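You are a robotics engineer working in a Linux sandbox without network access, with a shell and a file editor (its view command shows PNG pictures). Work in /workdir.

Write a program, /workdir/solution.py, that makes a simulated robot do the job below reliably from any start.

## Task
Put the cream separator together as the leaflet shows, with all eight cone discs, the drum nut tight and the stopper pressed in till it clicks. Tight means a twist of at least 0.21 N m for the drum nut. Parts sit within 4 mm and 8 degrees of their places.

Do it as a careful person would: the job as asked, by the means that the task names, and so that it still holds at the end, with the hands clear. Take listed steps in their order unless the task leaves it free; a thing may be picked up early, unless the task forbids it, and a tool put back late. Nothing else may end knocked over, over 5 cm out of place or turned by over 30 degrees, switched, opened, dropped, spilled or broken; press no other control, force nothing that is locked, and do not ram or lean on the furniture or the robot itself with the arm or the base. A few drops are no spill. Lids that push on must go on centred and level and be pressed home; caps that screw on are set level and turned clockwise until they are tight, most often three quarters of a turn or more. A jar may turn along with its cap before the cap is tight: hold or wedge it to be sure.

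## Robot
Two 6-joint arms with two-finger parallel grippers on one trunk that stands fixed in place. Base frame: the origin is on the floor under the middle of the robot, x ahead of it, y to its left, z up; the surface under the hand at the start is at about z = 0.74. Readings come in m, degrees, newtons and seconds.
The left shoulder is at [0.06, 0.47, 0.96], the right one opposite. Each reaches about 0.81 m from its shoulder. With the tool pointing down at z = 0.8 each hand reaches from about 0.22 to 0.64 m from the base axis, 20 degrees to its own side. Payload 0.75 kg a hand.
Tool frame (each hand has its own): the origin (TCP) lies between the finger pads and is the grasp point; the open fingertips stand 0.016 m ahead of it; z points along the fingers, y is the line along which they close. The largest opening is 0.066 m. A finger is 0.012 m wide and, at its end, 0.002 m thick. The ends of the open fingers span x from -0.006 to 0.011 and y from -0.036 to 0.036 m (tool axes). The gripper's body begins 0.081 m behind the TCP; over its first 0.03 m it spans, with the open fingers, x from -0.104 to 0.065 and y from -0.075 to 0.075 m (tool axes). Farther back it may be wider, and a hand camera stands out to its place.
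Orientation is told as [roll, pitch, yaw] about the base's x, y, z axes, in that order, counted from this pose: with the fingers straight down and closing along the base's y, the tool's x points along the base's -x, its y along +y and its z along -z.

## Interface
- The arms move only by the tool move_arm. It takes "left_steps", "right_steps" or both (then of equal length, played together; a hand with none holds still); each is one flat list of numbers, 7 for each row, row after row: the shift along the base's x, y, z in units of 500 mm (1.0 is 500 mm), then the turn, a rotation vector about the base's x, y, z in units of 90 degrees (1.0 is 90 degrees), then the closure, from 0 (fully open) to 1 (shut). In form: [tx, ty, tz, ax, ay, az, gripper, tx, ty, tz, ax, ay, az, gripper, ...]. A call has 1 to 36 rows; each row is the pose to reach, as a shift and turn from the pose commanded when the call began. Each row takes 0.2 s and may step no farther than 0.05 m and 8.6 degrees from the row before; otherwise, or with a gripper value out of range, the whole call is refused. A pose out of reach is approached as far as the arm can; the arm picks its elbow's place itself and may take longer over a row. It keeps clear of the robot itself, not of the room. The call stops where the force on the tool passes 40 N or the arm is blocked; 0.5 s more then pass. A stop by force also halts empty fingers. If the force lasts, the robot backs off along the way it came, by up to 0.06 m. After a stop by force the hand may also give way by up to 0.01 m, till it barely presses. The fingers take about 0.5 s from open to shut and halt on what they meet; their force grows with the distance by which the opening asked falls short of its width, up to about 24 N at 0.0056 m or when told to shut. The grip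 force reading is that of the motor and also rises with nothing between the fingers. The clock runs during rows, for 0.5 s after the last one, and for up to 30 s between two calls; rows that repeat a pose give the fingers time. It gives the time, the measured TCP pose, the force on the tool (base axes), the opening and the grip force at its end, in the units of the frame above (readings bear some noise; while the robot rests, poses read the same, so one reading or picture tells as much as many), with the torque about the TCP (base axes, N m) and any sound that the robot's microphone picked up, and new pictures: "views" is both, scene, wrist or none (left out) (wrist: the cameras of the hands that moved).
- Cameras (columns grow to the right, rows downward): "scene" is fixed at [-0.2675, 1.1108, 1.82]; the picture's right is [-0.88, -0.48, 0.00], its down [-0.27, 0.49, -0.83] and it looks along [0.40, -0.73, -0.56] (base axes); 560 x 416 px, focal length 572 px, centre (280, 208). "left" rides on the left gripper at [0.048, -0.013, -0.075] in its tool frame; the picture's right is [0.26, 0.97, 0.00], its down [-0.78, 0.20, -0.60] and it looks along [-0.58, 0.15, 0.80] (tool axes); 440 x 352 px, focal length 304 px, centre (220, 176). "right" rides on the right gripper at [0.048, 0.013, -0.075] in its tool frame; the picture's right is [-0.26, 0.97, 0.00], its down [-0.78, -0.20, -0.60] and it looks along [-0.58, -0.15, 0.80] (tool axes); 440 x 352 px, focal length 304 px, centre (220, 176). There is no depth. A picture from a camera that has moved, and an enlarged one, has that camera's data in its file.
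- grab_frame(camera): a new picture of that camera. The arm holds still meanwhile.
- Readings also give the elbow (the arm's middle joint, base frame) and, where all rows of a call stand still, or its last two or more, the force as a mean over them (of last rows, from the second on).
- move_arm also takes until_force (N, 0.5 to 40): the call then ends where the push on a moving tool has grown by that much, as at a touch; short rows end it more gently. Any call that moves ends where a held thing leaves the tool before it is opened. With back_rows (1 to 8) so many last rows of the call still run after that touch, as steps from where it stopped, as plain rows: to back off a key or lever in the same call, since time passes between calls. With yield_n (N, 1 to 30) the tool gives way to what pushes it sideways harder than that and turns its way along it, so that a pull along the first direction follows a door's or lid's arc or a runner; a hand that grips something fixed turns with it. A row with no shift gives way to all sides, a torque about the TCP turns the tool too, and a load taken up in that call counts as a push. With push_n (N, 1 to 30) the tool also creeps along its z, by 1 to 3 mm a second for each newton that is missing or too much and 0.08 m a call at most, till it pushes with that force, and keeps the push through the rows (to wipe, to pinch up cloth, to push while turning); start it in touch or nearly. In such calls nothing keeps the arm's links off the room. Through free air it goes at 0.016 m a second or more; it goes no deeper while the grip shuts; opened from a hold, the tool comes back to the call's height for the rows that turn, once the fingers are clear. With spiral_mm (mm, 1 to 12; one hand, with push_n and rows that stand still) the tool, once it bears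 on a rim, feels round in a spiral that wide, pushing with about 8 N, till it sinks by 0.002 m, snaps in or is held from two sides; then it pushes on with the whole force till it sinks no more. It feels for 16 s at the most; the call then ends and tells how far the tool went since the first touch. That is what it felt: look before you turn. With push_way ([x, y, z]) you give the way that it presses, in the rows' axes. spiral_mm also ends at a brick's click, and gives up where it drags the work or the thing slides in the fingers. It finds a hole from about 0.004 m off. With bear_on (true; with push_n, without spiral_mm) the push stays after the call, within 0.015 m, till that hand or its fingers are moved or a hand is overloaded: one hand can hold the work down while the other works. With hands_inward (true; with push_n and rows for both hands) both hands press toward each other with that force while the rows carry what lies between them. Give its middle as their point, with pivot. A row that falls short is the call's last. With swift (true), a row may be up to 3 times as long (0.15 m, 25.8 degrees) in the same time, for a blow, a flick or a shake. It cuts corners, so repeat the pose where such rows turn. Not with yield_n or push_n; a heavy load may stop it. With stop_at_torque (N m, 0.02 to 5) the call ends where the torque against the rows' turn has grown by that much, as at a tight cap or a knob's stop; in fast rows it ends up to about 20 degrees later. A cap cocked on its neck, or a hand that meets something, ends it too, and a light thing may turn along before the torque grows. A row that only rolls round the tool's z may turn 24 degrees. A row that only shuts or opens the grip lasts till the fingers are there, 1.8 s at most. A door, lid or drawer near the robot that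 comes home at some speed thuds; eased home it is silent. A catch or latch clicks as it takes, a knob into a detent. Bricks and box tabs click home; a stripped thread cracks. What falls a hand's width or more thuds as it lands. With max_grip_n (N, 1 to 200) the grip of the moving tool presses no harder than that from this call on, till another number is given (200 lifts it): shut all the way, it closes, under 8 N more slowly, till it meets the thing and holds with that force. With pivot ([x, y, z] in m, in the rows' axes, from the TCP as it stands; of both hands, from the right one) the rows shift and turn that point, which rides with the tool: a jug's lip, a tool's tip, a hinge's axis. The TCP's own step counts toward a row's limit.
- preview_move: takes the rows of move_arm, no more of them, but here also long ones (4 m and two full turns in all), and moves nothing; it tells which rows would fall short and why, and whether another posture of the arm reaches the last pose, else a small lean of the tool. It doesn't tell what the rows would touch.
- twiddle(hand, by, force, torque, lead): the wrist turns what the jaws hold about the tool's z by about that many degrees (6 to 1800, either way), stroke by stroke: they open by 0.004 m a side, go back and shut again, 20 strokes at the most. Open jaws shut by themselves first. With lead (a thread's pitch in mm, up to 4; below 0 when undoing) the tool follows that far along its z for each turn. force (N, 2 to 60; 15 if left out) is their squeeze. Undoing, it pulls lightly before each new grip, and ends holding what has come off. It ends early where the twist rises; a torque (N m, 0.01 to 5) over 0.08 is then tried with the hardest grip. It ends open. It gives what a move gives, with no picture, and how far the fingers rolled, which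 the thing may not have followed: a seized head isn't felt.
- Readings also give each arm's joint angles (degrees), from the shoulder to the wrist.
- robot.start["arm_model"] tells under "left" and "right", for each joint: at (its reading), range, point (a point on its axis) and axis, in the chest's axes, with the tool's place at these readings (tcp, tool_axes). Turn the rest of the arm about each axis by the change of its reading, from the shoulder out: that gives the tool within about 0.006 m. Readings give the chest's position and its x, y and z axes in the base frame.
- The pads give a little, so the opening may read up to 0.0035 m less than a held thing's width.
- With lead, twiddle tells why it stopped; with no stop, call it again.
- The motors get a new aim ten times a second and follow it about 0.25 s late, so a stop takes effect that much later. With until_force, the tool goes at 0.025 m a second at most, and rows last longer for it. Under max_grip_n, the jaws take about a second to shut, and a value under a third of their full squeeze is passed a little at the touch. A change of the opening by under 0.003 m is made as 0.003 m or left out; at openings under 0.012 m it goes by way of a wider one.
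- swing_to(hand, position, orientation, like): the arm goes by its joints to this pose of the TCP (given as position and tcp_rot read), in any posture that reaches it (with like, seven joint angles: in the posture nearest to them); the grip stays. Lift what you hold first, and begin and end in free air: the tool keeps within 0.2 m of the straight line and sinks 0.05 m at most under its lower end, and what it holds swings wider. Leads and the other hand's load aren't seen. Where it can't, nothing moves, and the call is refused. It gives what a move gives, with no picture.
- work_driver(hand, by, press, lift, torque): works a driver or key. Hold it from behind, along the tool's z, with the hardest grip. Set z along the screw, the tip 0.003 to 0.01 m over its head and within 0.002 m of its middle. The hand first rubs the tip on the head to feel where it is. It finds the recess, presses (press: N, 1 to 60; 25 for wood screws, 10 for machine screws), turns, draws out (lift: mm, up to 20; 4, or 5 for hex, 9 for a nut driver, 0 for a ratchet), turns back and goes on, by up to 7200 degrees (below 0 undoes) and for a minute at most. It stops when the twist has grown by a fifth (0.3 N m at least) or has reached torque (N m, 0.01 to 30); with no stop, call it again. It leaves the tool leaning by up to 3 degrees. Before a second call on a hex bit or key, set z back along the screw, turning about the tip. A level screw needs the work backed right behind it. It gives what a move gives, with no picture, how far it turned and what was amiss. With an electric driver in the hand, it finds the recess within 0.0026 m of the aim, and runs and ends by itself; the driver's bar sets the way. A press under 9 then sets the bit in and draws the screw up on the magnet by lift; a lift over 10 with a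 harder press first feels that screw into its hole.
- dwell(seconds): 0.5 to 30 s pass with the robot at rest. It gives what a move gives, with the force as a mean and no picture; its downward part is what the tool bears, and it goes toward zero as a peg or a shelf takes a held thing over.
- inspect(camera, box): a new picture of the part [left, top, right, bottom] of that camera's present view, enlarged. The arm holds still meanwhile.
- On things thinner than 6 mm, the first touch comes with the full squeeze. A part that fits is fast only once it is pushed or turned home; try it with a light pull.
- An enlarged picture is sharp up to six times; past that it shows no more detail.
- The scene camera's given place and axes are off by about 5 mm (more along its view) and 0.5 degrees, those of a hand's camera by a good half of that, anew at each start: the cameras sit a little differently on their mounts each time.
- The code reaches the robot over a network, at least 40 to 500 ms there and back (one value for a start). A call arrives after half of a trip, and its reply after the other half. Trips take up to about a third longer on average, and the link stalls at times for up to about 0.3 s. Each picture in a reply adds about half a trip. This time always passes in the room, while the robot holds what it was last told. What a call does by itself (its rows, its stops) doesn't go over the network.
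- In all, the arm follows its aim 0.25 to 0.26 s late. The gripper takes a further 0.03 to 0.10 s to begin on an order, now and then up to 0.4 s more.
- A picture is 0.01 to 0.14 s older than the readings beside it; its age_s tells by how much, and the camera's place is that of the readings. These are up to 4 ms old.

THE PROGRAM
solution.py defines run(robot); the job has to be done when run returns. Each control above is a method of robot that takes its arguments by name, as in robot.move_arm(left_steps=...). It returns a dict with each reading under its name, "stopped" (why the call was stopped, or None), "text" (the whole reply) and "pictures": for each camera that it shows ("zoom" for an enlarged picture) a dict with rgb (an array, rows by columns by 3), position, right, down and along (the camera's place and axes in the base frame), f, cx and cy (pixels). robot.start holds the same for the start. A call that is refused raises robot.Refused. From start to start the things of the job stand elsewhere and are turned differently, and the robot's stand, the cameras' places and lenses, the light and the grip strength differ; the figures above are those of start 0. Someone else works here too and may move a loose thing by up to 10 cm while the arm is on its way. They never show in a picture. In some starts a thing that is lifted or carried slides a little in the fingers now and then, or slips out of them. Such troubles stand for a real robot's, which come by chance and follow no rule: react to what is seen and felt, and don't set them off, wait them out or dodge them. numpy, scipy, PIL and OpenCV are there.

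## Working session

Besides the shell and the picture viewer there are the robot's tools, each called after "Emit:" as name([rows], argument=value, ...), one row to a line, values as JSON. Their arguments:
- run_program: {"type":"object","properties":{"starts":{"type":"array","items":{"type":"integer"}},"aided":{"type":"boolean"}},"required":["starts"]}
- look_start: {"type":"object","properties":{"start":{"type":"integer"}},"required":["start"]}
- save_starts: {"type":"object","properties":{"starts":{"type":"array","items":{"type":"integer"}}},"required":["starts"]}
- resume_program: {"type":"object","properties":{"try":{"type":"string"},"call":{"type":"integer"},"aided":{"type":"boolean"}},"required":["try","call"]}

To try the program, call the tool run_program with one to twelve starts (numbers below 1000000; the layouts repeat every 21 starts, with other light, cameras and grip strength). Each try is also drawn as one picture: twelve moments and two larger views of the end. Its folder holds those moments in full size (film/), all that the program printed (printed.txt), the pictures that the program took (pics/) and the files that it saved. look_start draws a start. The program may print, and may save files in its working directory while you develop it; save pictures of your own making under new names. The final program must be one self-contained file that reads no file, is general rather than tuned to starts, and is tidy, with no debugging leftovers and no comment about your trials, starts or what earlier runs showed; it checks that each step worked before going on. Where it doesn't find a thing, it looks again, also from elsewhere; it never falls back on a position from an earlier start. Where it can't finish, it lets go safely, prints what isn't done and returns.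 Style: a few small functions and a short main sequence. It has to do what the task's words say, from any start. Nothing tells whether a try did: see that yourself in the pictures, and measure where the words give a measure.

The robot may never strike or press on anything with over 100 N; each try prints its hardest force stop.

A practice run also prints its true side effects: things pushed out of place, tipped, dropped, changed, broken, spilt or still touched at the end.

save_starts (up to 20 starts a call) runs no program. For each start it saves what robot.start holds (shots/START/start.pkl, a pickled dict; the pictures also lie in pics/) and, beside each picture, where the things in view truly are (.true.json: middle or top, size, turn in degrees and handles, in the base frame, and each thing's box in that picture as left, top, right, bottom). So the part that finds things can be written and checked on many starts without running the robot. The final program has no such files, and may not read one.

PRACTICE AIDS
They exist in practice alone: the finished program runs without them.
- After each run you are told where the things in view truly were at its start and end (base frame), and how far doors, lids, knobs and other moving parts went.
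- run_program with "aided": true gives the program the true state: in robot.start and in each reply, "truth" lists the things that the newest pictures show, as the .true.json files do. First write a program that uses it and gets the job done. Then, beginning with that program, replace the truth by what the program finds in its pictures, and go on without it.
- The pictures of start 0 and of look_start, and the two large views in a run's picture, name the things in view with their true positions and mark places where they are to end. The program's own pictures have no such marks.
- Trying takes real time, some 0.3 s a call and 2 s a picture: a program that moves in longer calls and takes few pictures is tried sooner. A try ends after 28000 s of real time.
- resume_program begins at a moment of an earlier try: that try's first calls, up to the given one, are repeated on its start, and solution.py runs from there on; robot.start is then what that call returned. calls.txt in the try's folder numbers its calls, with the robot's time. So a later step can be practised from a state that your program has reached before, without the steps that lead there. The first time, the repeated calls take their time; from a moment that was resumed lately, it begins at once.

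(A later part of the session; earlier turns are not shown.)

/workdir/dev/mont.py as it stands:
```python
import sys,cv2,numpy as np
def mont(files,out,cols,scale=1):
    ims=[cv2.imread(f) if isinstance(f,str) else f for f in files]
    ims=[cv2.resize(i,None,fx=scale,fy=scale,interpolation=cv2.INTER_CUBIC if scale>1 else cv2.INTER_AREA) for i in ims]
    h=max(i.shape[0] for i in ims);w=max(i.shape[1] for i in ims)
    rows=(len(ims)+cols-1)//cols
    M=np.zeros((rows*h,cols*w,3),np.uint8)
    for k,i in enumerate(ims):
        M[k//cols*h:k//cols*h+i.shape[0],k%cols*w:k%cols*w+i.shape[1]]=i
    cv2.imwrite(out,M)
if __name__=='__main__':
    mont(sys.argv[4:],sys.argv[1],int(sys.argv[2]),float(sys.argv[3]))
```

```bash
cd /workdir; d=$(ls -d runs/* | tail -1); ls $d; cat $d/printed.txt | cut -c1-260; head -5 $d/calls.txt | cut -c1-300
```

```text
calls.txt
film
film.png
log.pkl
pics
printed.txt
solution.py
 left err mm [-0.7  0.9  5.5] deg [-1.3 -0.   0.3] q [ -8.4 -22.2   0.  113.1   1.3  89.3  -8.1] F [-0.5, -0.6, 2.0] [0.07, 0.14, 0.1] gap 0.066 0.1 t 2.8
time_s: 2.8
left_position: [0.2993, 0.5009, 1.0555]
left_tcp_rot: [-1.3, 0.0, 0.3]
left_ft_force: [-0.5, -0.6, 2.0]
left_moment: [0.07, 0.14, 0.1]
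left_finger_gap: 0.066
left_finger_force: 0.1
left_joint angles: [-8.4, -22.2, 0.0, 113.1, 1.3, 89.3, -8.1]
left_elbow: [0.0032, 0.4619, 1.2601]
right_position: [0.3018, -0.1843, 1.0712]
right_tcp_rot: [-0.9, 0.7, 0.3]
right_ft_force: [1.4, 0.9, 0.6]
right_moment: [0.06, 0.07, 0.01]
right_finger_gap: 0.066
right_finger_force: 0.1
right_joint angles: [49.8, 3.7, 0.0, 83.4, -0.1, 94.1, 49.4]
right_elbow: [0.1113, -0.4101, 1.2559]
left joints allow a turn about the tool's z of: [160.0, -180.0]
chest position: [-0.0001, -0.0, 0.96]
chest axes: [[1.0, 0.0, 0.0], [0.0, 1.0, 0.0], [0.0, 0.0, 1.0]]
 right err mm [-3.3 -2.7 -1.3] deg [-0.2  0.9 -0.2] q [47.7 14.5  0.  82.7  0.6 83.6  7.7] F [-8.7, -9.4, -4.0] [-0.16, -0.02, -0.14] gap 0.066 0.0 t 4.7
time_s: 4.7
left_position: [0.2994, 0.5008, 1.0553]
left_tcp_rot: [-1.4, 0.0, 0.3]
left_ft_force: [-1.4, -2.4, 1.4]
left_moment: [0.05, 0.14, 0.11]
left_finger_gap: 0.066
left_finger_force: 0.1
left_joint angles: [-8.4, -22.1, 0.0, 113.1, 1.3, 89.2, -8.3]
left_elbow: [0.0032, 0.4619, 1.2601]
right_position: [0.3467, -0.1527, 0.9987]
right_tcp_rot: [0.4, 0.8, 39.8]
right_ft_force: [-8.7, -9.4, -4.0]
right_moment: [-0.16, -0.02, -0.14]
right_finger_gap: 0.066
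right_finger_force: 0.0
right_joint angles: [47.7, 14.5, 0.0, 82.7, 0.6, 83.6, 7.7]
right_elbow: [0.1491, -0.3722, 1.2362]
right joints allow a turn about the tool's z of: [160.0, -180.0]
chest position: [-0.0001, -0.0, 0.96]
chest axes: [[1.0, 0.0, 0.0], [0.0, 1.0, 0.0], [0.0, 0.0, 1.0]]
ax0 1 right err mm [-3.2 -1.6 -1.4] deg [-0.   0.8 -0.1] q [47.5 14.7  0.  82.3  0.6 83.6  7.5] F [-8.9, -8.8, -4.5] [0.01, -0.15, -0.17] gap 0.066 0.0 t 5.7
ax0 1 right err mm [-3.1 -1.5 -1.2] deg [-0.   0.8 -0.1] q [47.3 15.1  0.  81.8  0.6 83.7  7.3] F [-8.7, -9.3, -4.2] [0.0, -0.18, -0.12] gap 0.066 0.0 t 6.6
ax0 1 right err mm [-3.  -2.3 -0.7] deg [-0.   0.8 -0.2] q [47.1 15.2  0.  81.4  0.6 83.9  7.1] F [-9.5, -8.7, -3.9] [0.04, -0.17, -0.15] gap 0.066 0.1 t 7.4
ax0 1 right err mm [-3.5 -1.7 -0.9] deg [-0.   0.8 -0.1] q [46.9 15.5  0.  81.1  0.6 84.   7. ] F [-9.6, -8.3, -3.9] [0.04, -0.13, -0.12] gap 0.066 0.0 t 8.3
ax0 1 right err mm [-3.8 -1.4 -1.6] deg [-0.   0.8 -0.1] q [46.8 15.8  0.  80.7  0.6 84.   6.8] F [-9.4, -8.8, -4.9] [0.04, -0.14, -0.08] gap 0.066 0.0 t 9.2
ax0 1 right err mm [-3.8 -2.1 -1.3] deg [-0.   0.8 -0.1] q [46.6 16.   0.  80.4  0.6 84.2  6.6] F [-9.9, -8.3, -4.0] [0.02, -0.13, -0.12] gap 0.066 0.0 t 10.1
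ax0 1 right err mm [-4.1 -2.7 -0.8] deg [-0.   0.8 -0.1] q [46.3 16.1  0.  80.2  0.6 84.3  6.3] F [-10.3, -9.1, -3.8] [0.01, -0.15, -0.14] gap 0.066 0.0 t 11.0
ax0 1 right err mm [-3.3 -1.8 -1.1] deg [-0.   0.8 -0.1] q [46.2 16.6  0.  79.5  0.6 84.5  6.1] F [-9.5, -8.7, -3.9] [-0.01, -0.11, -0.16] gap 0.066 0.1 t 11.8
ax0 -1 right err mm [-1.1 -1.6 -1. ] deg [ 0.1  0.7 -0.1] q [46.2 16.6  0.  79.5  0.6 84.4  6.1] F [-0.2, -0.7, -0.2] [-0.14, 0.06, -0.06] gap 0.066 0.2 t 12.7
ax0 -1 right err mm [ 1.1 -1.4 -1.1] deg [ 0.2  0.7 -0.1] q [46.2 16.6  0.  79.5  0.6 84.3  6.1] F [3.1, 3.4, 2.5] [-0.13, -0.01, 0.03] gap 0.066 0.0 t 13.6
ax0 -1 right err mm [ 2.3 -1.5 -2.5] deg [-0.   0.8 -0. ] q [46.2 16.6  0.  79.8  0.6 84.2  6.1] F [7.8, 6.3, 2.8] [-0.14, 0.01, 0.1] gap 0.066 0.0 t 14.5
ax0 -1 right err mm [ 1.9 -0.9 -3.9] deg [-0.1  0.9  0.1] q [46.5 16.6  0.  80.1  0.6 84.2  6.3] F [9.0, 7.9, 2.5] [-0.14, 0.04, 0.15] gap 0.066 0.1 t 15.4
ax0 -1 right err mm [ 2.2 -1.3 -6.4] deg [-0.3  1.2  0.1] q [46.6 16.6  0.  80.6  0.6 83.9  6.4] F [9.9, 10.5, 1.9] [-0.15, 0.0, 0.17] gap 0.066 0.2 t 16.2
ax0 -1 right err mm [ 2.1 -0.7 -7. ] deg [-0.3  1.2  0.1] q [46.9 16.4  0.  80.9  0.6 83.8  6.7] F [10.6, 10.3, 2.8] [-0.13, 0.05, 0.14] gap 0.066 0.1 t 17.1
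ax0 -1 right err mm [ 2.7 -1.1 -7.3] deg [-0.3  1.2  0.1] q [47.  16.1  0.  81.4  0.6 83.5  6.8] F [10.7, 10.1, 1.4] [-0.1, 0.06, 0.17] gap 0.066 0.1 t 18.0
ax0 -1 right err mm [ 2.8 -0.2 -6.6] deg [-0.3  1.1  0.1] q [47.2 15.9  0.  81.5  0.6 83.5  7.1] F [10.3, 9.9, 3.0] [-0.09, 0.02, 0.17] gap 0.066 0.1 t 18.9
ax1 1 right err mm [ 1.3 -1.3 -6.6] deg [-0.3  1.1  0.1] q [47.4 15.9  0.  81.6  0.6 83.5  7.3] F [8.6, 8.1, 2.0] [-0.09, 0.05, 0.17] gap 0.066 0.1 t 19.8
ax1 1 right err mm [ 0.1 -2.8 -6.6] deg [-0.4  1.2  0.1] q [47.6 15.9  0.  81.6  0.6 83.7  7.4] F [0.5, -0.6, -2.9] [0.06, -0.09, 0.14] gap 0.066 0.1 t 20.7
ax1 1 right err mm [-0.5 -3.5 -4.9] deg [-0.3  1.2  0.1] q [47.8 15.9  0.  81.3  0.6 83.9  7.6] F [-4.1, -6.1, -5.6] [0.06, -0.12, 0.18] gap 0.066 0.1 t 21.5
ax1 1 right err mm [-1.1 -4.6 -4. ] deg [-0.3  1.2  0.1] q [47.9 15.9  0.  81.1  0.6 84.   7.7] F [-5.4, -6.9, -5.4] [0.09, -0.09, 0.17] gap 0.066 0.0 t 22.4
ax1 1 right err mm [-0.7 -4.  -1.4] deg [-0.   0.8  0.1] q [48.1 15.9  0.  80.5  0.6 84.1  7.9] F [-8.0, -10.2, -3.9] [0.05, -0.09, 0.14] gap 0.066 0.0 t 23.3
ax1 1 right err mm [-0.7 -4.2 -1.2] deg [-0.   0.8  0.1] q [48.3 16.2  0.  80.1  0.6 84.3  8.1] F [-8.3, -10.0, -4.6] [0.07, -0.1, 0.13] gap 0.066 0.0 t 24.2
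ax1 1 right err mm [-0.4 -4.  -0.5] deg [0.1 0.8 0.1] q [48.4 16.5  0.  79.5  0.6 84.5  8.2] F [-9.0, -10.6, -3.9] [0.05, -0.11, 0.14] gap 0.066 0.1 t 25.1
ax1 1 right err mm [-1.  -4.1 -0.7] deg [0.1 0.8 0.1] q [48.7 16.7  0.  79.3  0.6 84.5  8.5] F [-7.9, -10.8, -3.8] [0.09, -0.1, 0.15] gap 0.066 0.1 t 25.9
ax1 -1 right err mm [-1.  -1.9 -0.6] deg [0.1 0.8 0.1] q [48.7 16.8  0.  79.2  0.6 84.5  8.5] F [-2.8, -3.7, -0.4] [-0.09, 0.05, 0.04] gap 0.066 0.1 t 26.8
ax1 -1 right err mm [-0.6  0.4 -0.7] deg [0.2 0.7 0.1] q [48.7 16.8  0.  79.2  0.6 84.4  8.5] F [4.9, 4.8, 4.1] [-0.09, 0.07, -0.01] gap 0.066 0.2 t 27.7
ax1 -1 right err mm [-1.3  1.4 -2.8] deg [-0.1  0.9  0.1] q [48.7 16.8  0.  79.6  0.6 84.2  8.5] F [6.4, 9.1, 3.2] [-0.13, 0.06, -0.1] gap 0.066 0.1 t 28.6
ax1 -1 right err mm [-0.6  1.4 -5.1] deg [-0.2  1.  -0.1] q [48.4 16.7  0.  80.   0.6 84.   8.4] F [7.8, 9.2, 2.7] [-0.1, 0.03, -0.11] gap 0.066 0.1 t 29.5
ax1 -1 right err mm [-0.4  1.9 -6.5] deg [-0.3  1.2 -0.1] q [48.2 16.7  0.  80.4  0.6 84.   8.2] F [8.9, 11.1, 2.2] [-0.1, 0.1, -0.14] gap 0.066 0.0 t 30.3
ax1 -1 right err mm [ 0.1  2.4 -7. ] deg [-0.3  1.2 -0.1] q [48.1 16.6  0.  80.7  0.6 83.8  8. ] F [9.2, 11.0, 3.4] [-0.11, 0.05, -0.13] gap 0.066 0.2 t 31.2
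ax1 -1 right err mm [-0.1  1.4 -6.4] deg [-0.3  1.2 -0.1] q [47.9 16.1  0.  81.3  0.6 83.7  7.8] F [8.8, 11.5, 2.4] [-0.1, 0.04, -0.09] gap 0.066 0.0 t 32.1
ax1 -1 right err mm [ 0.3  2.2 -5.6] deg [-0.3  1.1 -0.1] q [47.7 15.9  0.  81.4  0.6 83.7  7.7] F [8.4, 12.0, 2.2] [-0.07, -0.01, -0.15] gap 0.066 0.0 t 33.0
ax2 1 right err mm [-0.2  1.4 -6.5] deg [-0.3  1.1 -0.1] q [47.7 15.7  0.  81.4  0.6 83.8  7.7] F [8.4, 9.4, 0.8] [0.09, -0.09, -0.13] gap 0.066 0.0 t 33.9
ax2 1 right err mm [-1.1  0.7 -7.8] deg [-0.5  1.3 -0.1] q [47.7 15.6  0.  81.5  0.6 84.2  7.6] F [5.3, 7.1, -1.7] [0.04, -0.1, -0.13] gap 0.066 0.2 t 34.8
ax2 1 right err mm [-1.7 -0.3 -9.6] deg [-0.7  1.5 -0.1] q [47.7 15.6  0.  81.4  0.6 84.5  7.6] F [2.0, 3.0, -4.1] [0.05, -0.13, -0.07] gap 0.066 0.0 t 35.6
ax2 1 right err mm [ -2.2  -1.  -10.8] deg [-0.8  1.6 -0.1] q [47.7 15.5  0.  81.4  0.6 84.8  7.6] F [0.2, 0.1, -5.6] [0.12, -0.12, -0.09] gap 0.066 0.0 t 36.5
ax2 1 right err mm [ -2.5  -1.3 -10.2] deg [-0.8  1.6 -0.1] q [47.7 15.5  0.  81.   0.6 85.3  7.6] F [-0.1, 0.1, -5.2] [0.07, -0.09, -0.09] gap 0.066 0.1 t 37.4
ax2 1 right err mm [ -2.5  -1.5 -10.4] deg [-0.9  1.7 -0.1] q [47.6 15.4  0.  80.7  0.6 85.7  7.6] F [0.0, 0.1, -5.7] [0.07, -0.13, -0.07] gap 0.066 0.1 t 38.3
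ax2 1 right err mm [ -2.5  -1.6 -10.7] deg [-0.9  1.7 -0.1] q [47.6 15.4  0.  80.5  0.6 86.1  7.6] F [0.7, -0.2, -6.4] [0.04, -0.06, -0.09] gap 0.066 0.1 t 39.2
ax2 1 right err mm [-1.8 -0.6 -9.3] deg [-0.7  1.5 -0.1] q [47.6 15.4  0.  79.8  0.6 86.4  7.6] F [-1.1, -0.4, -4.7] [0.01, -0.11, -0.07] gap 0.066 0.1 t 40.0
ax2 -1 right err mm [-1.5 -0.3 -7.1] deg [-0.7  1.4 -0.1] q [47.6 15.3  0.  79.8  0.6 86.3  7.6] F [0.6, 2.2, -3.1] [-0.08, 0.06, -0.03] gap 0.066 0.1 t 40.9
ax2 -1 right err mm [-0.8  0.4 -4.9] deg [-0.4  1.2 -0.1] q [47.6 15.3  0.  79.8  0.7 86.   7.6] F [5.9, 6.1, -0.4] [-0.12, 0.09, -0.03] gap 0.066 0.1 t 41.8
ax2 -1 right err mm [ 0.2  1.3 -3. ] deg [-0.1  0.9 -0.1] q [47.6 15.3  0.  79.9  0.7 85.6  7.6] F [7.8, 9.5, 3.2] [-0.12, 0.05, -0.07] gap 0.066 0.0 t 42.7
ax2 -1 right err mm [ 0.   1.1 -2.7] deg [-0.1  0.9 -0.1] q [47.6 15.3  0.  80.2  0.7 85.2  7.6] F [8.3, 8.2, 3.4] [-0.1, 0.05, -0.03] gap 0.066 0.0 t 43.6
ax2 -1 right err mm [-0.1  1.2 -3.7] deg [-0.1  0.9 -0.1] q [47.6 15.3  0.  80.8  0.7 84.7  7.6] F [7.9, 7.8, 2.8] [-0.08, 0.05, -0.09] gap 0.066 0.1 t 44.5
ax2 -1 right err mm [-0.6  0.5 -3.5] deg [-0.1  0.9 -0.1] q [47.6 15.3  0.  81.2  0.7 84.3  7.6] F [7.4, 9.8, 3.2] [-0.13, 0.08, -0.06] gap 0.066 0.0 t 45.3
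ax2 -1 right err mm [ 0.1  1.2 -1.8] deg [ 0.1  0.8 -0.1] q [47.6 15.3  0.  81.2  0.7 84.1  7.6] F [6.0, 7.6, 3.1] [-0.14, 0.1, -0.06] gap 0.066 0.1 t 46.2
ax2 -1 right err mm [-0.2  1.2 -1.5] deg [ 0.1  0.8 -0.1] q [47.6 15.3  0.  81.6  0.7 83.7  7.6] F [6.8, 6.4, 3.5] [-0.09, 0.09, 0.0] gap 0.066 0.0 t 47.1
hold right err mm [-0.4  1.  -2. ] deg [ 0.1  0.8 -0.1] q [47.6 15.2  0.  81.7  0.7 83.6  7.6] F [5.3, 6.8, 2.4] [-0.13, 0.09, -0.03] gap 0.066 0.3 t 50.0
 right err mm [-11.6 -12.1   1.5] deg [ 2.5 -1.5 -9. ] q [ 48.   53.6   0.   20.   -2.8 124.9 -30.6] F [-11.2, -11.3, -3.9] [0.03, 0.03, -0.1] gap 0.066 0.1 t 51.9
 right err mm [-10.5 -12.8  -0.3] deg [ 2.9 -1.7 -7.7] q [51.  11.3  0.  95.4 -1.2 76.7  3.9] F [9.1, 9.5, 1.4] [-0.03, 0.15, 0.13] gap 0.066 0.1 t 54.1
 right err mm [-13.  -11.8  -2.6] deg [ 1.   0.4 -9.2] q [46.  -0.6  0.  92.7 12.3 92.  -8.6] F [-1.2, 0.4, -6.7] [-0.01, -0.15, -0.17] gap 0.066 0.0 t 55.9
 right err mm [-13.7 -11.9   1.8] deg [ 0.6 -3.3 -8.2] q [ 55.7  28.7   0.   54.2   8.8 104.8  29.5] F [-9.4, -14.5, -6.7] [0.19, 0.05, 0.13] gap 0.066 0.1 t 57.9
 right err mm [-12.8 -10.3  -2.3] deg [ 3.3  2.4 -8.9] q [ 41.2  13.5   0.   87.1   2.   82.6 -52.4] F [9.4, 8.5, 1.7] [-0.04, 0.12, -0.16] gap 0.066 0.0 t 60.8
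 right err mm [-14.  -15.    2.1] deg [ 3.7  1.  -8.2] q [ 42.5  20.1   0.   79.1  -1.7  87.7 -45.8] F [-9.6, -9.4, -3.2] [0.15, -0.02, 0.13] gap 0.066 0.1 t 62.4
 right err mm [-14.1 -12.1   1.2] deg [ 4.6 -0.1 -7.3] q [ 54.8  36.5   0.   49.9 -10.7 101.9 -34.9] F [-9.7, -16.2, -4.7] [0.2, 0.0, 0.17] gap 0.066 0.0 t 64.2
 right err mm [ 28.9 -64.3  12.7] deg [-2.7 -0.3 24.3] q [ 67.   58.6   0.   13.5  -6.1 116.3  44. ] F [-1.8, -5.3, 0.7] [0.04, -0.07, 0.12] gap 0.066 0.0 t 67.0
 right err mm [ 29.  -65.4  11. ] deg [-11.5  -4.7  21.2] q [ 77.5   3.6   0.  113.4 -30.3  60.   55.1] F [2.8, 11.3, -0.1] [-0.13, 0.09, 0.03] gap 0.066 0.1 t 69.5
 right err mm [ 27.  -64.3  13.1] deg [ 3.9 -1.1 23.3] q [ 30.   14.9   0.   80.3   6.1  81.1 -98.5] F [-7.3, -4.4, -2.6] [-0.06, 0.11, -0.1] gap 0.066 0.1 t 73.2
 right err mm [ 31.5 -63.    9.3] deg [ 3.4 -2.6 23.5] q [ 34.2  10.3   0.   83.9   4.6  82.2 -70.9] F [11.1, 7.6, 1.6] [0.1, -0.1, 0.12] gap 0.066 0.0 t 75.2
 right err mm [ 30.7 -63.7  13.6] deg [ 5.   6.  22.4] q [ 40.9  34.3   0.   32.1  -8.2 123.2 -87.5] F [-15.9, -13.2, -10.5] [0.07, -0.1, -0.12] gap 0.066 0.1 t 77.2
 right err mm [ 23.5 -60.7  14.4] deg [ 4.3 -9.4 21.1] q [ -15.    17.4    0.    94.    28.7   78.2 -152.8] F [-10.4, 4.2, -1.0] [-0.15, -0.03, -0.13] gap 0.066 0.1 t 80.2
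 right err mm [ 26.2 -68.7  14.2] deg [-6.9 -9.7 21.1] q [ 64.7   3.2   0.  111.5 -12.1  46.8  29. ] F [-3.7, -9.0, -1.9] [0.12, -0.01, 0.1] gap 0.066 0.1 t 83.8
 right err mm [ 28.  -70.4  13.5] deg [-9.2 -3.7 22.5] q [ 71.2  17.4   0.   90.9 -17.7  68.6  58.3] F [-3.7, -12.0, -2.7] [0.1, 0.09, 0.15] gap 0.066 0.1 t 85.7
 right err mm [ 24.1 -65.7  14.3] deg [ 2.8 -2.8 23.4] q [  23.1   -2.8    0.   113.7   10.    62.  -110.3] F [-8.4, -2.6, -2.3] [-0.06, -0.12, -0.11] gap 0.066 0.0 t 89.9
 right err mm [ 28.4 -67.2  15.2] deg [-3.4 -5.6 23.3] q [ 60.4  -9.9   0.  109.7  -6.8  72.6  13.7] F [-2.9, -7.8, -4.0] [0.11, 0.03, 0.14] gap 0.066 0.0 t 93.3
 right err mm [ 24.  -64.3  15.1] deg [ 8.1 -4.6 21.4] q [ 14.5  12.4   0.   92.2  14.8  82.6 -99.9] F [-11.4, -1.3, -3.7] [-0.1, -0.11, -0.13] gap 0.066 0.1 t 96.3
 right err mm [ 26.7 -69.6  12.7] deg [-1.7 -7.3 23. ] q [55.9 13.3  0.  91.   3.6 69.1 23.9] F [-6.3, -10.2, -3.1] [0.13, -0.01, 0.1] gap 0.066 0.0 t 99.6
 right err mm [ 29.1 -81.4   2.7] deg [ 1.3  0.1 26.8] q [ 63.3  53.    0.   14.5  -4.2 121.2  43. ] F [-3.7, -7.0, -0.6] [0.15, 0.07, 0.17] gap 0.066 0.0 t 101.6
 right err mm [ 27.8 -80.    7. ] deg [ 2.4  4.3 26.3] q [ 38.8  -6.3   0.   98.9  -3.7  87.1 -70.7] F [6.8, 7.1, 3.5] [-0.09, 0.06, -0.15] gap 0.066 0.1 t 105.5
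 right err mm [ 23.4 -84.2   4.1] deg [ 0.3  5.1 26.1] q [  23.9    7.1    0.    83.9   -1.3   84.8 -111.9] F [-11.1, -4.0, -4.8] [-0.09, 0.04, -0.14] gap 0.066 0.0 t 107.4
 right err mm [ 23.8 -83.7   4.4] deg [ 9.5 -1.9 24.5] q [  15.4   30.5    0.    72.7   18.7   88.  -115. ] F [-10.5, -3.4, -1.2] [-0.11, 0.06, -0.01] gap 0.066 0.1 t 109.4
 right err mm [ 26.9 -85.9  -0.1] deg [ 2.3 -8.  25.4] q [62.8  0.6  0.  99.5  5.4 70.6 25.4] F [-2.1, -5.3, -5.9] [0.13, 0.0, 0.06] gap 0.066 0.0 t 113.2
 right err mm [ 26.7 -81.1   4.6] deg [12.3  1.1 22.7] q [ 31.1  15.8   0.   72.9   9.  107.6 -43.4] F [-12.9, -6.2, -5.3] [0.14, -0.11, -0.14] gap 0.066 0.0 t 115.5
 right err mm [ 27.  -80.6   5.6] deg [ 2.2  3.2 26.6] q [ 63.8  -1.1   0.   98.2  -5.3  85.5 -23.6] F [5.7, 9.7, 2.5] [-0.04, 0.12, 0.11] gap 0.066 0.1 t 117.7
 right err mm [ 25.5 -81.2   6.3] deg [ 2.3 10.7 24.4] q [ 43.   14.8   0.   69.5  -9.6 104.1 -90. ] F [-10.1, -8.2, -6.4] [0.17, -0.07, -0.1] gap 0.066 0.1 t 120.3
 right err mm [ 30.1 -79.3   4.4] deg [ 5.1  8.3 25.1] q [ 47.3   4.4   0.   81.7  -6.  104.7 -57.4] F [9.3, 6.9, 5.1] [0.09, 0.09, 0.16] gap 0.066 0.1 t 122.3
 right err mm [ 26.5 -85.9   5.3] deg [-1.1  8.2 25.1] q [ 50.8  18.1   0.   82.9 -12.4  80.1 -74. ] F [-3.4, -4.6, 1.8] [0.0, 0.14, -0.22] gap 0.066 0.1 t 124.3
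 right err mm [ 25.7 -84.5   1.3] deg [-4.8 -2.8 26.6] q [ 74.8  14.5   0.   88.8 -15.   74.6  42.2] F [-2.3, -8.5, -3.8] [0.11, 0.11, 0.11] gap 0.066 0.0 t 128.0
 right err mm [ 23.1 -84.    3.4] deg [ 6.3 -3.6 25.2] q [  13.7   14.8    0.    91.7   21.    77.9 -123.2] F [-11.8, -2.3, -1.4] [-0.1, -0.13, -0.16] gap 0.066 0.1 t 131.8
 right err mm [ 27.4 -85.8   2.4] deg [-8.7 -3.  25.6] q [ 79.1  23.3   0.   85.1 -23.4  71.9  62.1] F [-2.2, -11.9, -0.7] [0.02, 0.11, 0.11] gap 0.066 0.1 t 136.0
 right err mm [ 26.8 -81.3   5.9] deg [-6.8 -5.1 25.4] q [ 73.8  -6.6   0.  126.  -26.9  48.6  23.6] F [2.5, 10.2, -0.4] [-0.07, 0.11, -0.24] gap 0.066 0.1 t 138.4
 right err mm [ 22.9 -82.9   4.6] deg [ 3.7  6.1 25.7] q [ 42.7  17.    0.   76.6  -4.3  90.4 -69.2] F [-10.0, -7.9, -4.5] [0.08, -0.12, -0.12] gap 0.066 0.1 t 141.2
 right err mm [ 28.6 -83.3   6.5] deg [-7.3 -7.2 25.1] q [ 68.9   1.7   0.  114.9 -19.8  51.9  62. ] F [3.6, 5.9, 2.8] [-0.16, 0.09, 0.03] gap 0.066 0.1 t 145.1
 right err mm [ 26.2 -81.2   5.2] deg [10.2  2.9 24.3] q [ 23.4  27.1   0.   53.5   9.5 111.6 -90.7] F [-16.3, -7.7, -7.5] [0.11, -0.1, -0.12] gap 0.066 0.0 t 149.1
time_s: 149.1
left_position: [0.2996, 0.5012, 1.0539]
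left_tcp_rot: [-1.5, 0.2, 0.2]
left_ft_force: [0.9, 0.3, -0.2]
left_mean force: [-0.29, 0.07, -0.02]
left_moment: [-0.01, 0.04, 0.01]
left_finger_gap: 0.066
left_finger_force: 0.1
left_joint angles: [-8.7, -21.9, 0.0, 113.3, 1.5, 89.1, -8.5]
left_elbow: [0.004, 0.4611, 1.2609]
right_position: [0.4545, -0.2661, 1.0559]
right_tcp_rot: [12.0, -9.6, 115.6]
right_ft_force: [-16.3, -7.7, -7.5]
right_mean force: [-14.11, -5.78, -6.23]
right_moment: [0.11, -0.1, -0.12]
right_finger_gap: 0.066
right_finger_force: 0.0
right_joint angles: [23.4, 27.1, 0.0, 53.5, 9.5, 111.6, -90.7]
right_elbow: [0.2339, -0.395, 1.2001]
right joints allow a turn about the tool's z of: [260.0, -80.0]
chest position: [-0.0001, -0.0, 0.96]
chest axes: [[1.0, 0.0, 0.0], [0.0, 1.0, 0.0], [0.0, 0.0, 1.0]]
real [0.7, 0.85, 0.26, 0.47, 0.28, 0.25, 0.24, 0.25, 0.24, 0.5, 0.29, 0.27, 0.28, 0.28, 0.3, 0.51, 0.27, 0.32, 0.3, 0.27, 0.28, 0.53, 0.26, 0.24, 0.24, 0.24, 0.27, 0.53, 0.25, 0.26, 0.28, 0.25, 0.25, 0.55, 0.25, 0.25, 0.25, 0.24, 0.24, 0.49, 0.24, 0.27, 0.25, 
1 2.8 s move_arm
2 4.7 s move_arm
3 5.7 s move_arm
4 6.6 s move_arm
5 7.4 s move_arm
```

```bash
cd /workdir; ls runs/004_start1/pics | head -8; python3 dev/mont.py dev/m.png 4 1 $(ls runs/004_start1/pics/*right.png | head -12); python3 - <<'E'
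import pickle
d=pickle.load(open('/workdir/runs/004_start1/log.pkl','rb'))
for l in d['log']:
    if l['tag']=='cal':
        t=l['rep']['text']
        x=[s for s in t.split('\n') if not s.startswith(('left_','right_','chest','time'))]
        if len(x)>1: print(x)
print(l['rep'].keys())
print([t['name'] for t in l['rep']['truth']])
E
```

```text
000_left.json
000_left.png
000_right.json
000_right.png
000_scene.json
000_scene.png
002_right.json
002_right.png
['right hand out of reach, approached as far as the arm can: row 6 (row 6: joint 5 at its end (1 is at the shoulder); short by 0.004 m and 2.0 degrees)', "right joints allow a turn about the tool's z of: [200.0, -140.0]"]
['right hand out of reach, approached as far as the arm can: row 10 (row 10: the arm is stretched; short by 0.008 m and 4.0 degrees)', "right joints allow a turn about the tool's z of: [130.0, -220.0]"]
['right hand out of reach, approached as far as the arm can: row 4 (row 4: the arm is stretched; short by 0.021 m and 4.0 degrees)', "right joints allow a turn about the tool's z of: [130.0, -210.0]"]
dict_keys(['stopped', 'text', 'time_s', 'left_position', 'left_tcp_rot', 'left_ft_force', 'left_mean force', 'left_moment', 'left_finger_gap', 'left_finger_force', 'left_joint angles', 'left_elbow', 'right_position', 'right_tcp_rot', 'right_ft_force', 'right_mean force', 'right_moment', 'right_finger_gap', 'right_finger_force', 'right_joint angles', 'right_elbow', "right joints allow a turn about the tool's z of", 'chest position', 'chest axes', 'truth', 'pictures'])
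['drum base', 'sealing ring', 'disc carrier', 'cone disc', 'cone disc', 'cone disc', 'cone disc', 'cone disc', 'cone disc', 'cone disc', 'cone disc', 'necked top disc', 'drum hood', 'skim milk spout', 'cream spout', 'float chamber']
```

View /workdir/dev/m.png

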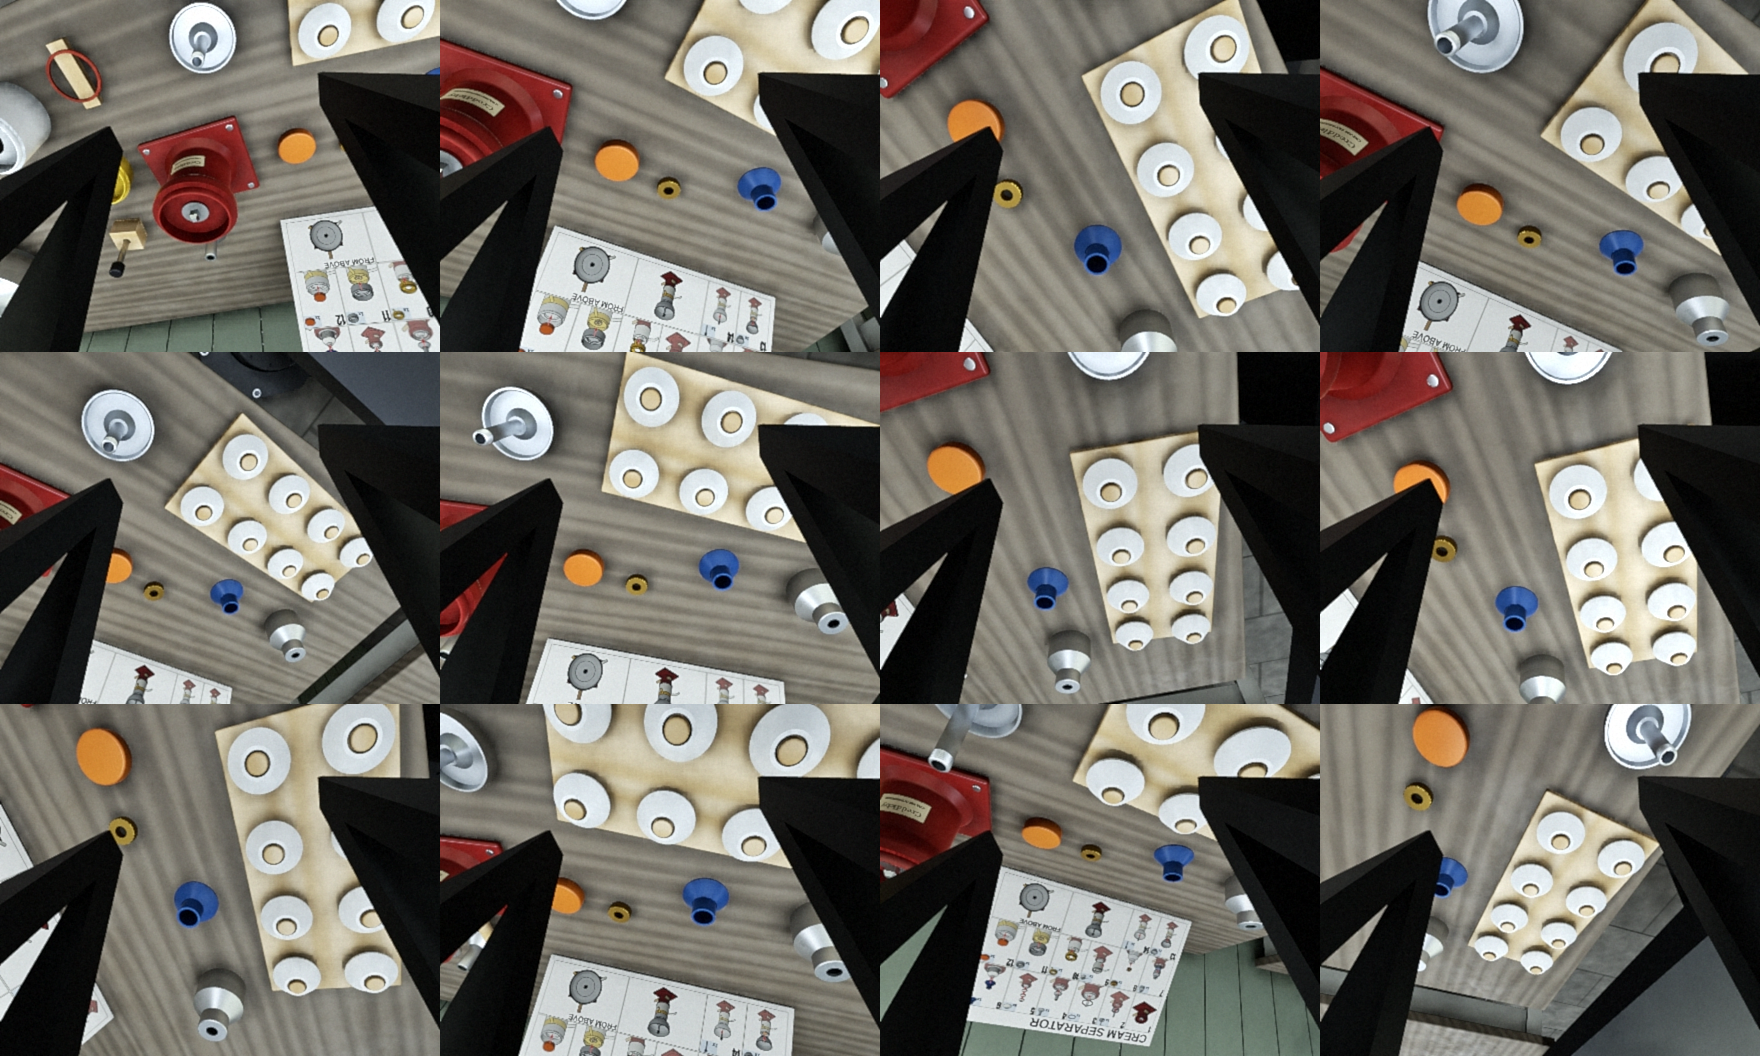

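```bash
cd /workdir; cat > dev/a1.py <<'E'
import pickle,numpy as np,cv2,sys
sys.path.insert(0,'dev')
from mont import mont
d=pickle.load(open('/workdir/runs/004_start1/log.pkl','rb'))
T=d['start']['truth']
ims=[]
for l in d['log']:
    p=l['rep'].get('pictures',{}).get('right')
    if not p: continue
    im=cv2.resize(p['rgb'][...,::-1].copy(),None,fx=2,fy=2,interpolation=cv2.INTER_CUBIC)
    A=np.array([p['right'],p['down'],p['along']])
    for t in T:
        a=np.linspace(0,2*np.pi,60);r=t['size'][1]/2
        P=np.c_[t['centre'][0]+r*np.cos(a),t['centre'][1]+r*np.sin(a),0*a+t['foot_top_z'][0]]
        c=(P-p['position'])@A.T
        if c[:,2].min()<.02: continue
        uv=c[:,:2]/c[:,2:]*p['f']+[p['cx'],p['cy']]
        cv2.polylines(im,[np.int32(uv*2)],True,(0,255,0),1)
    ims.append(im)
mont(ims[1:24:4],'dev/m.png',3,.7)
E
python3 dev/a1.py
```

```text
(no output)
```

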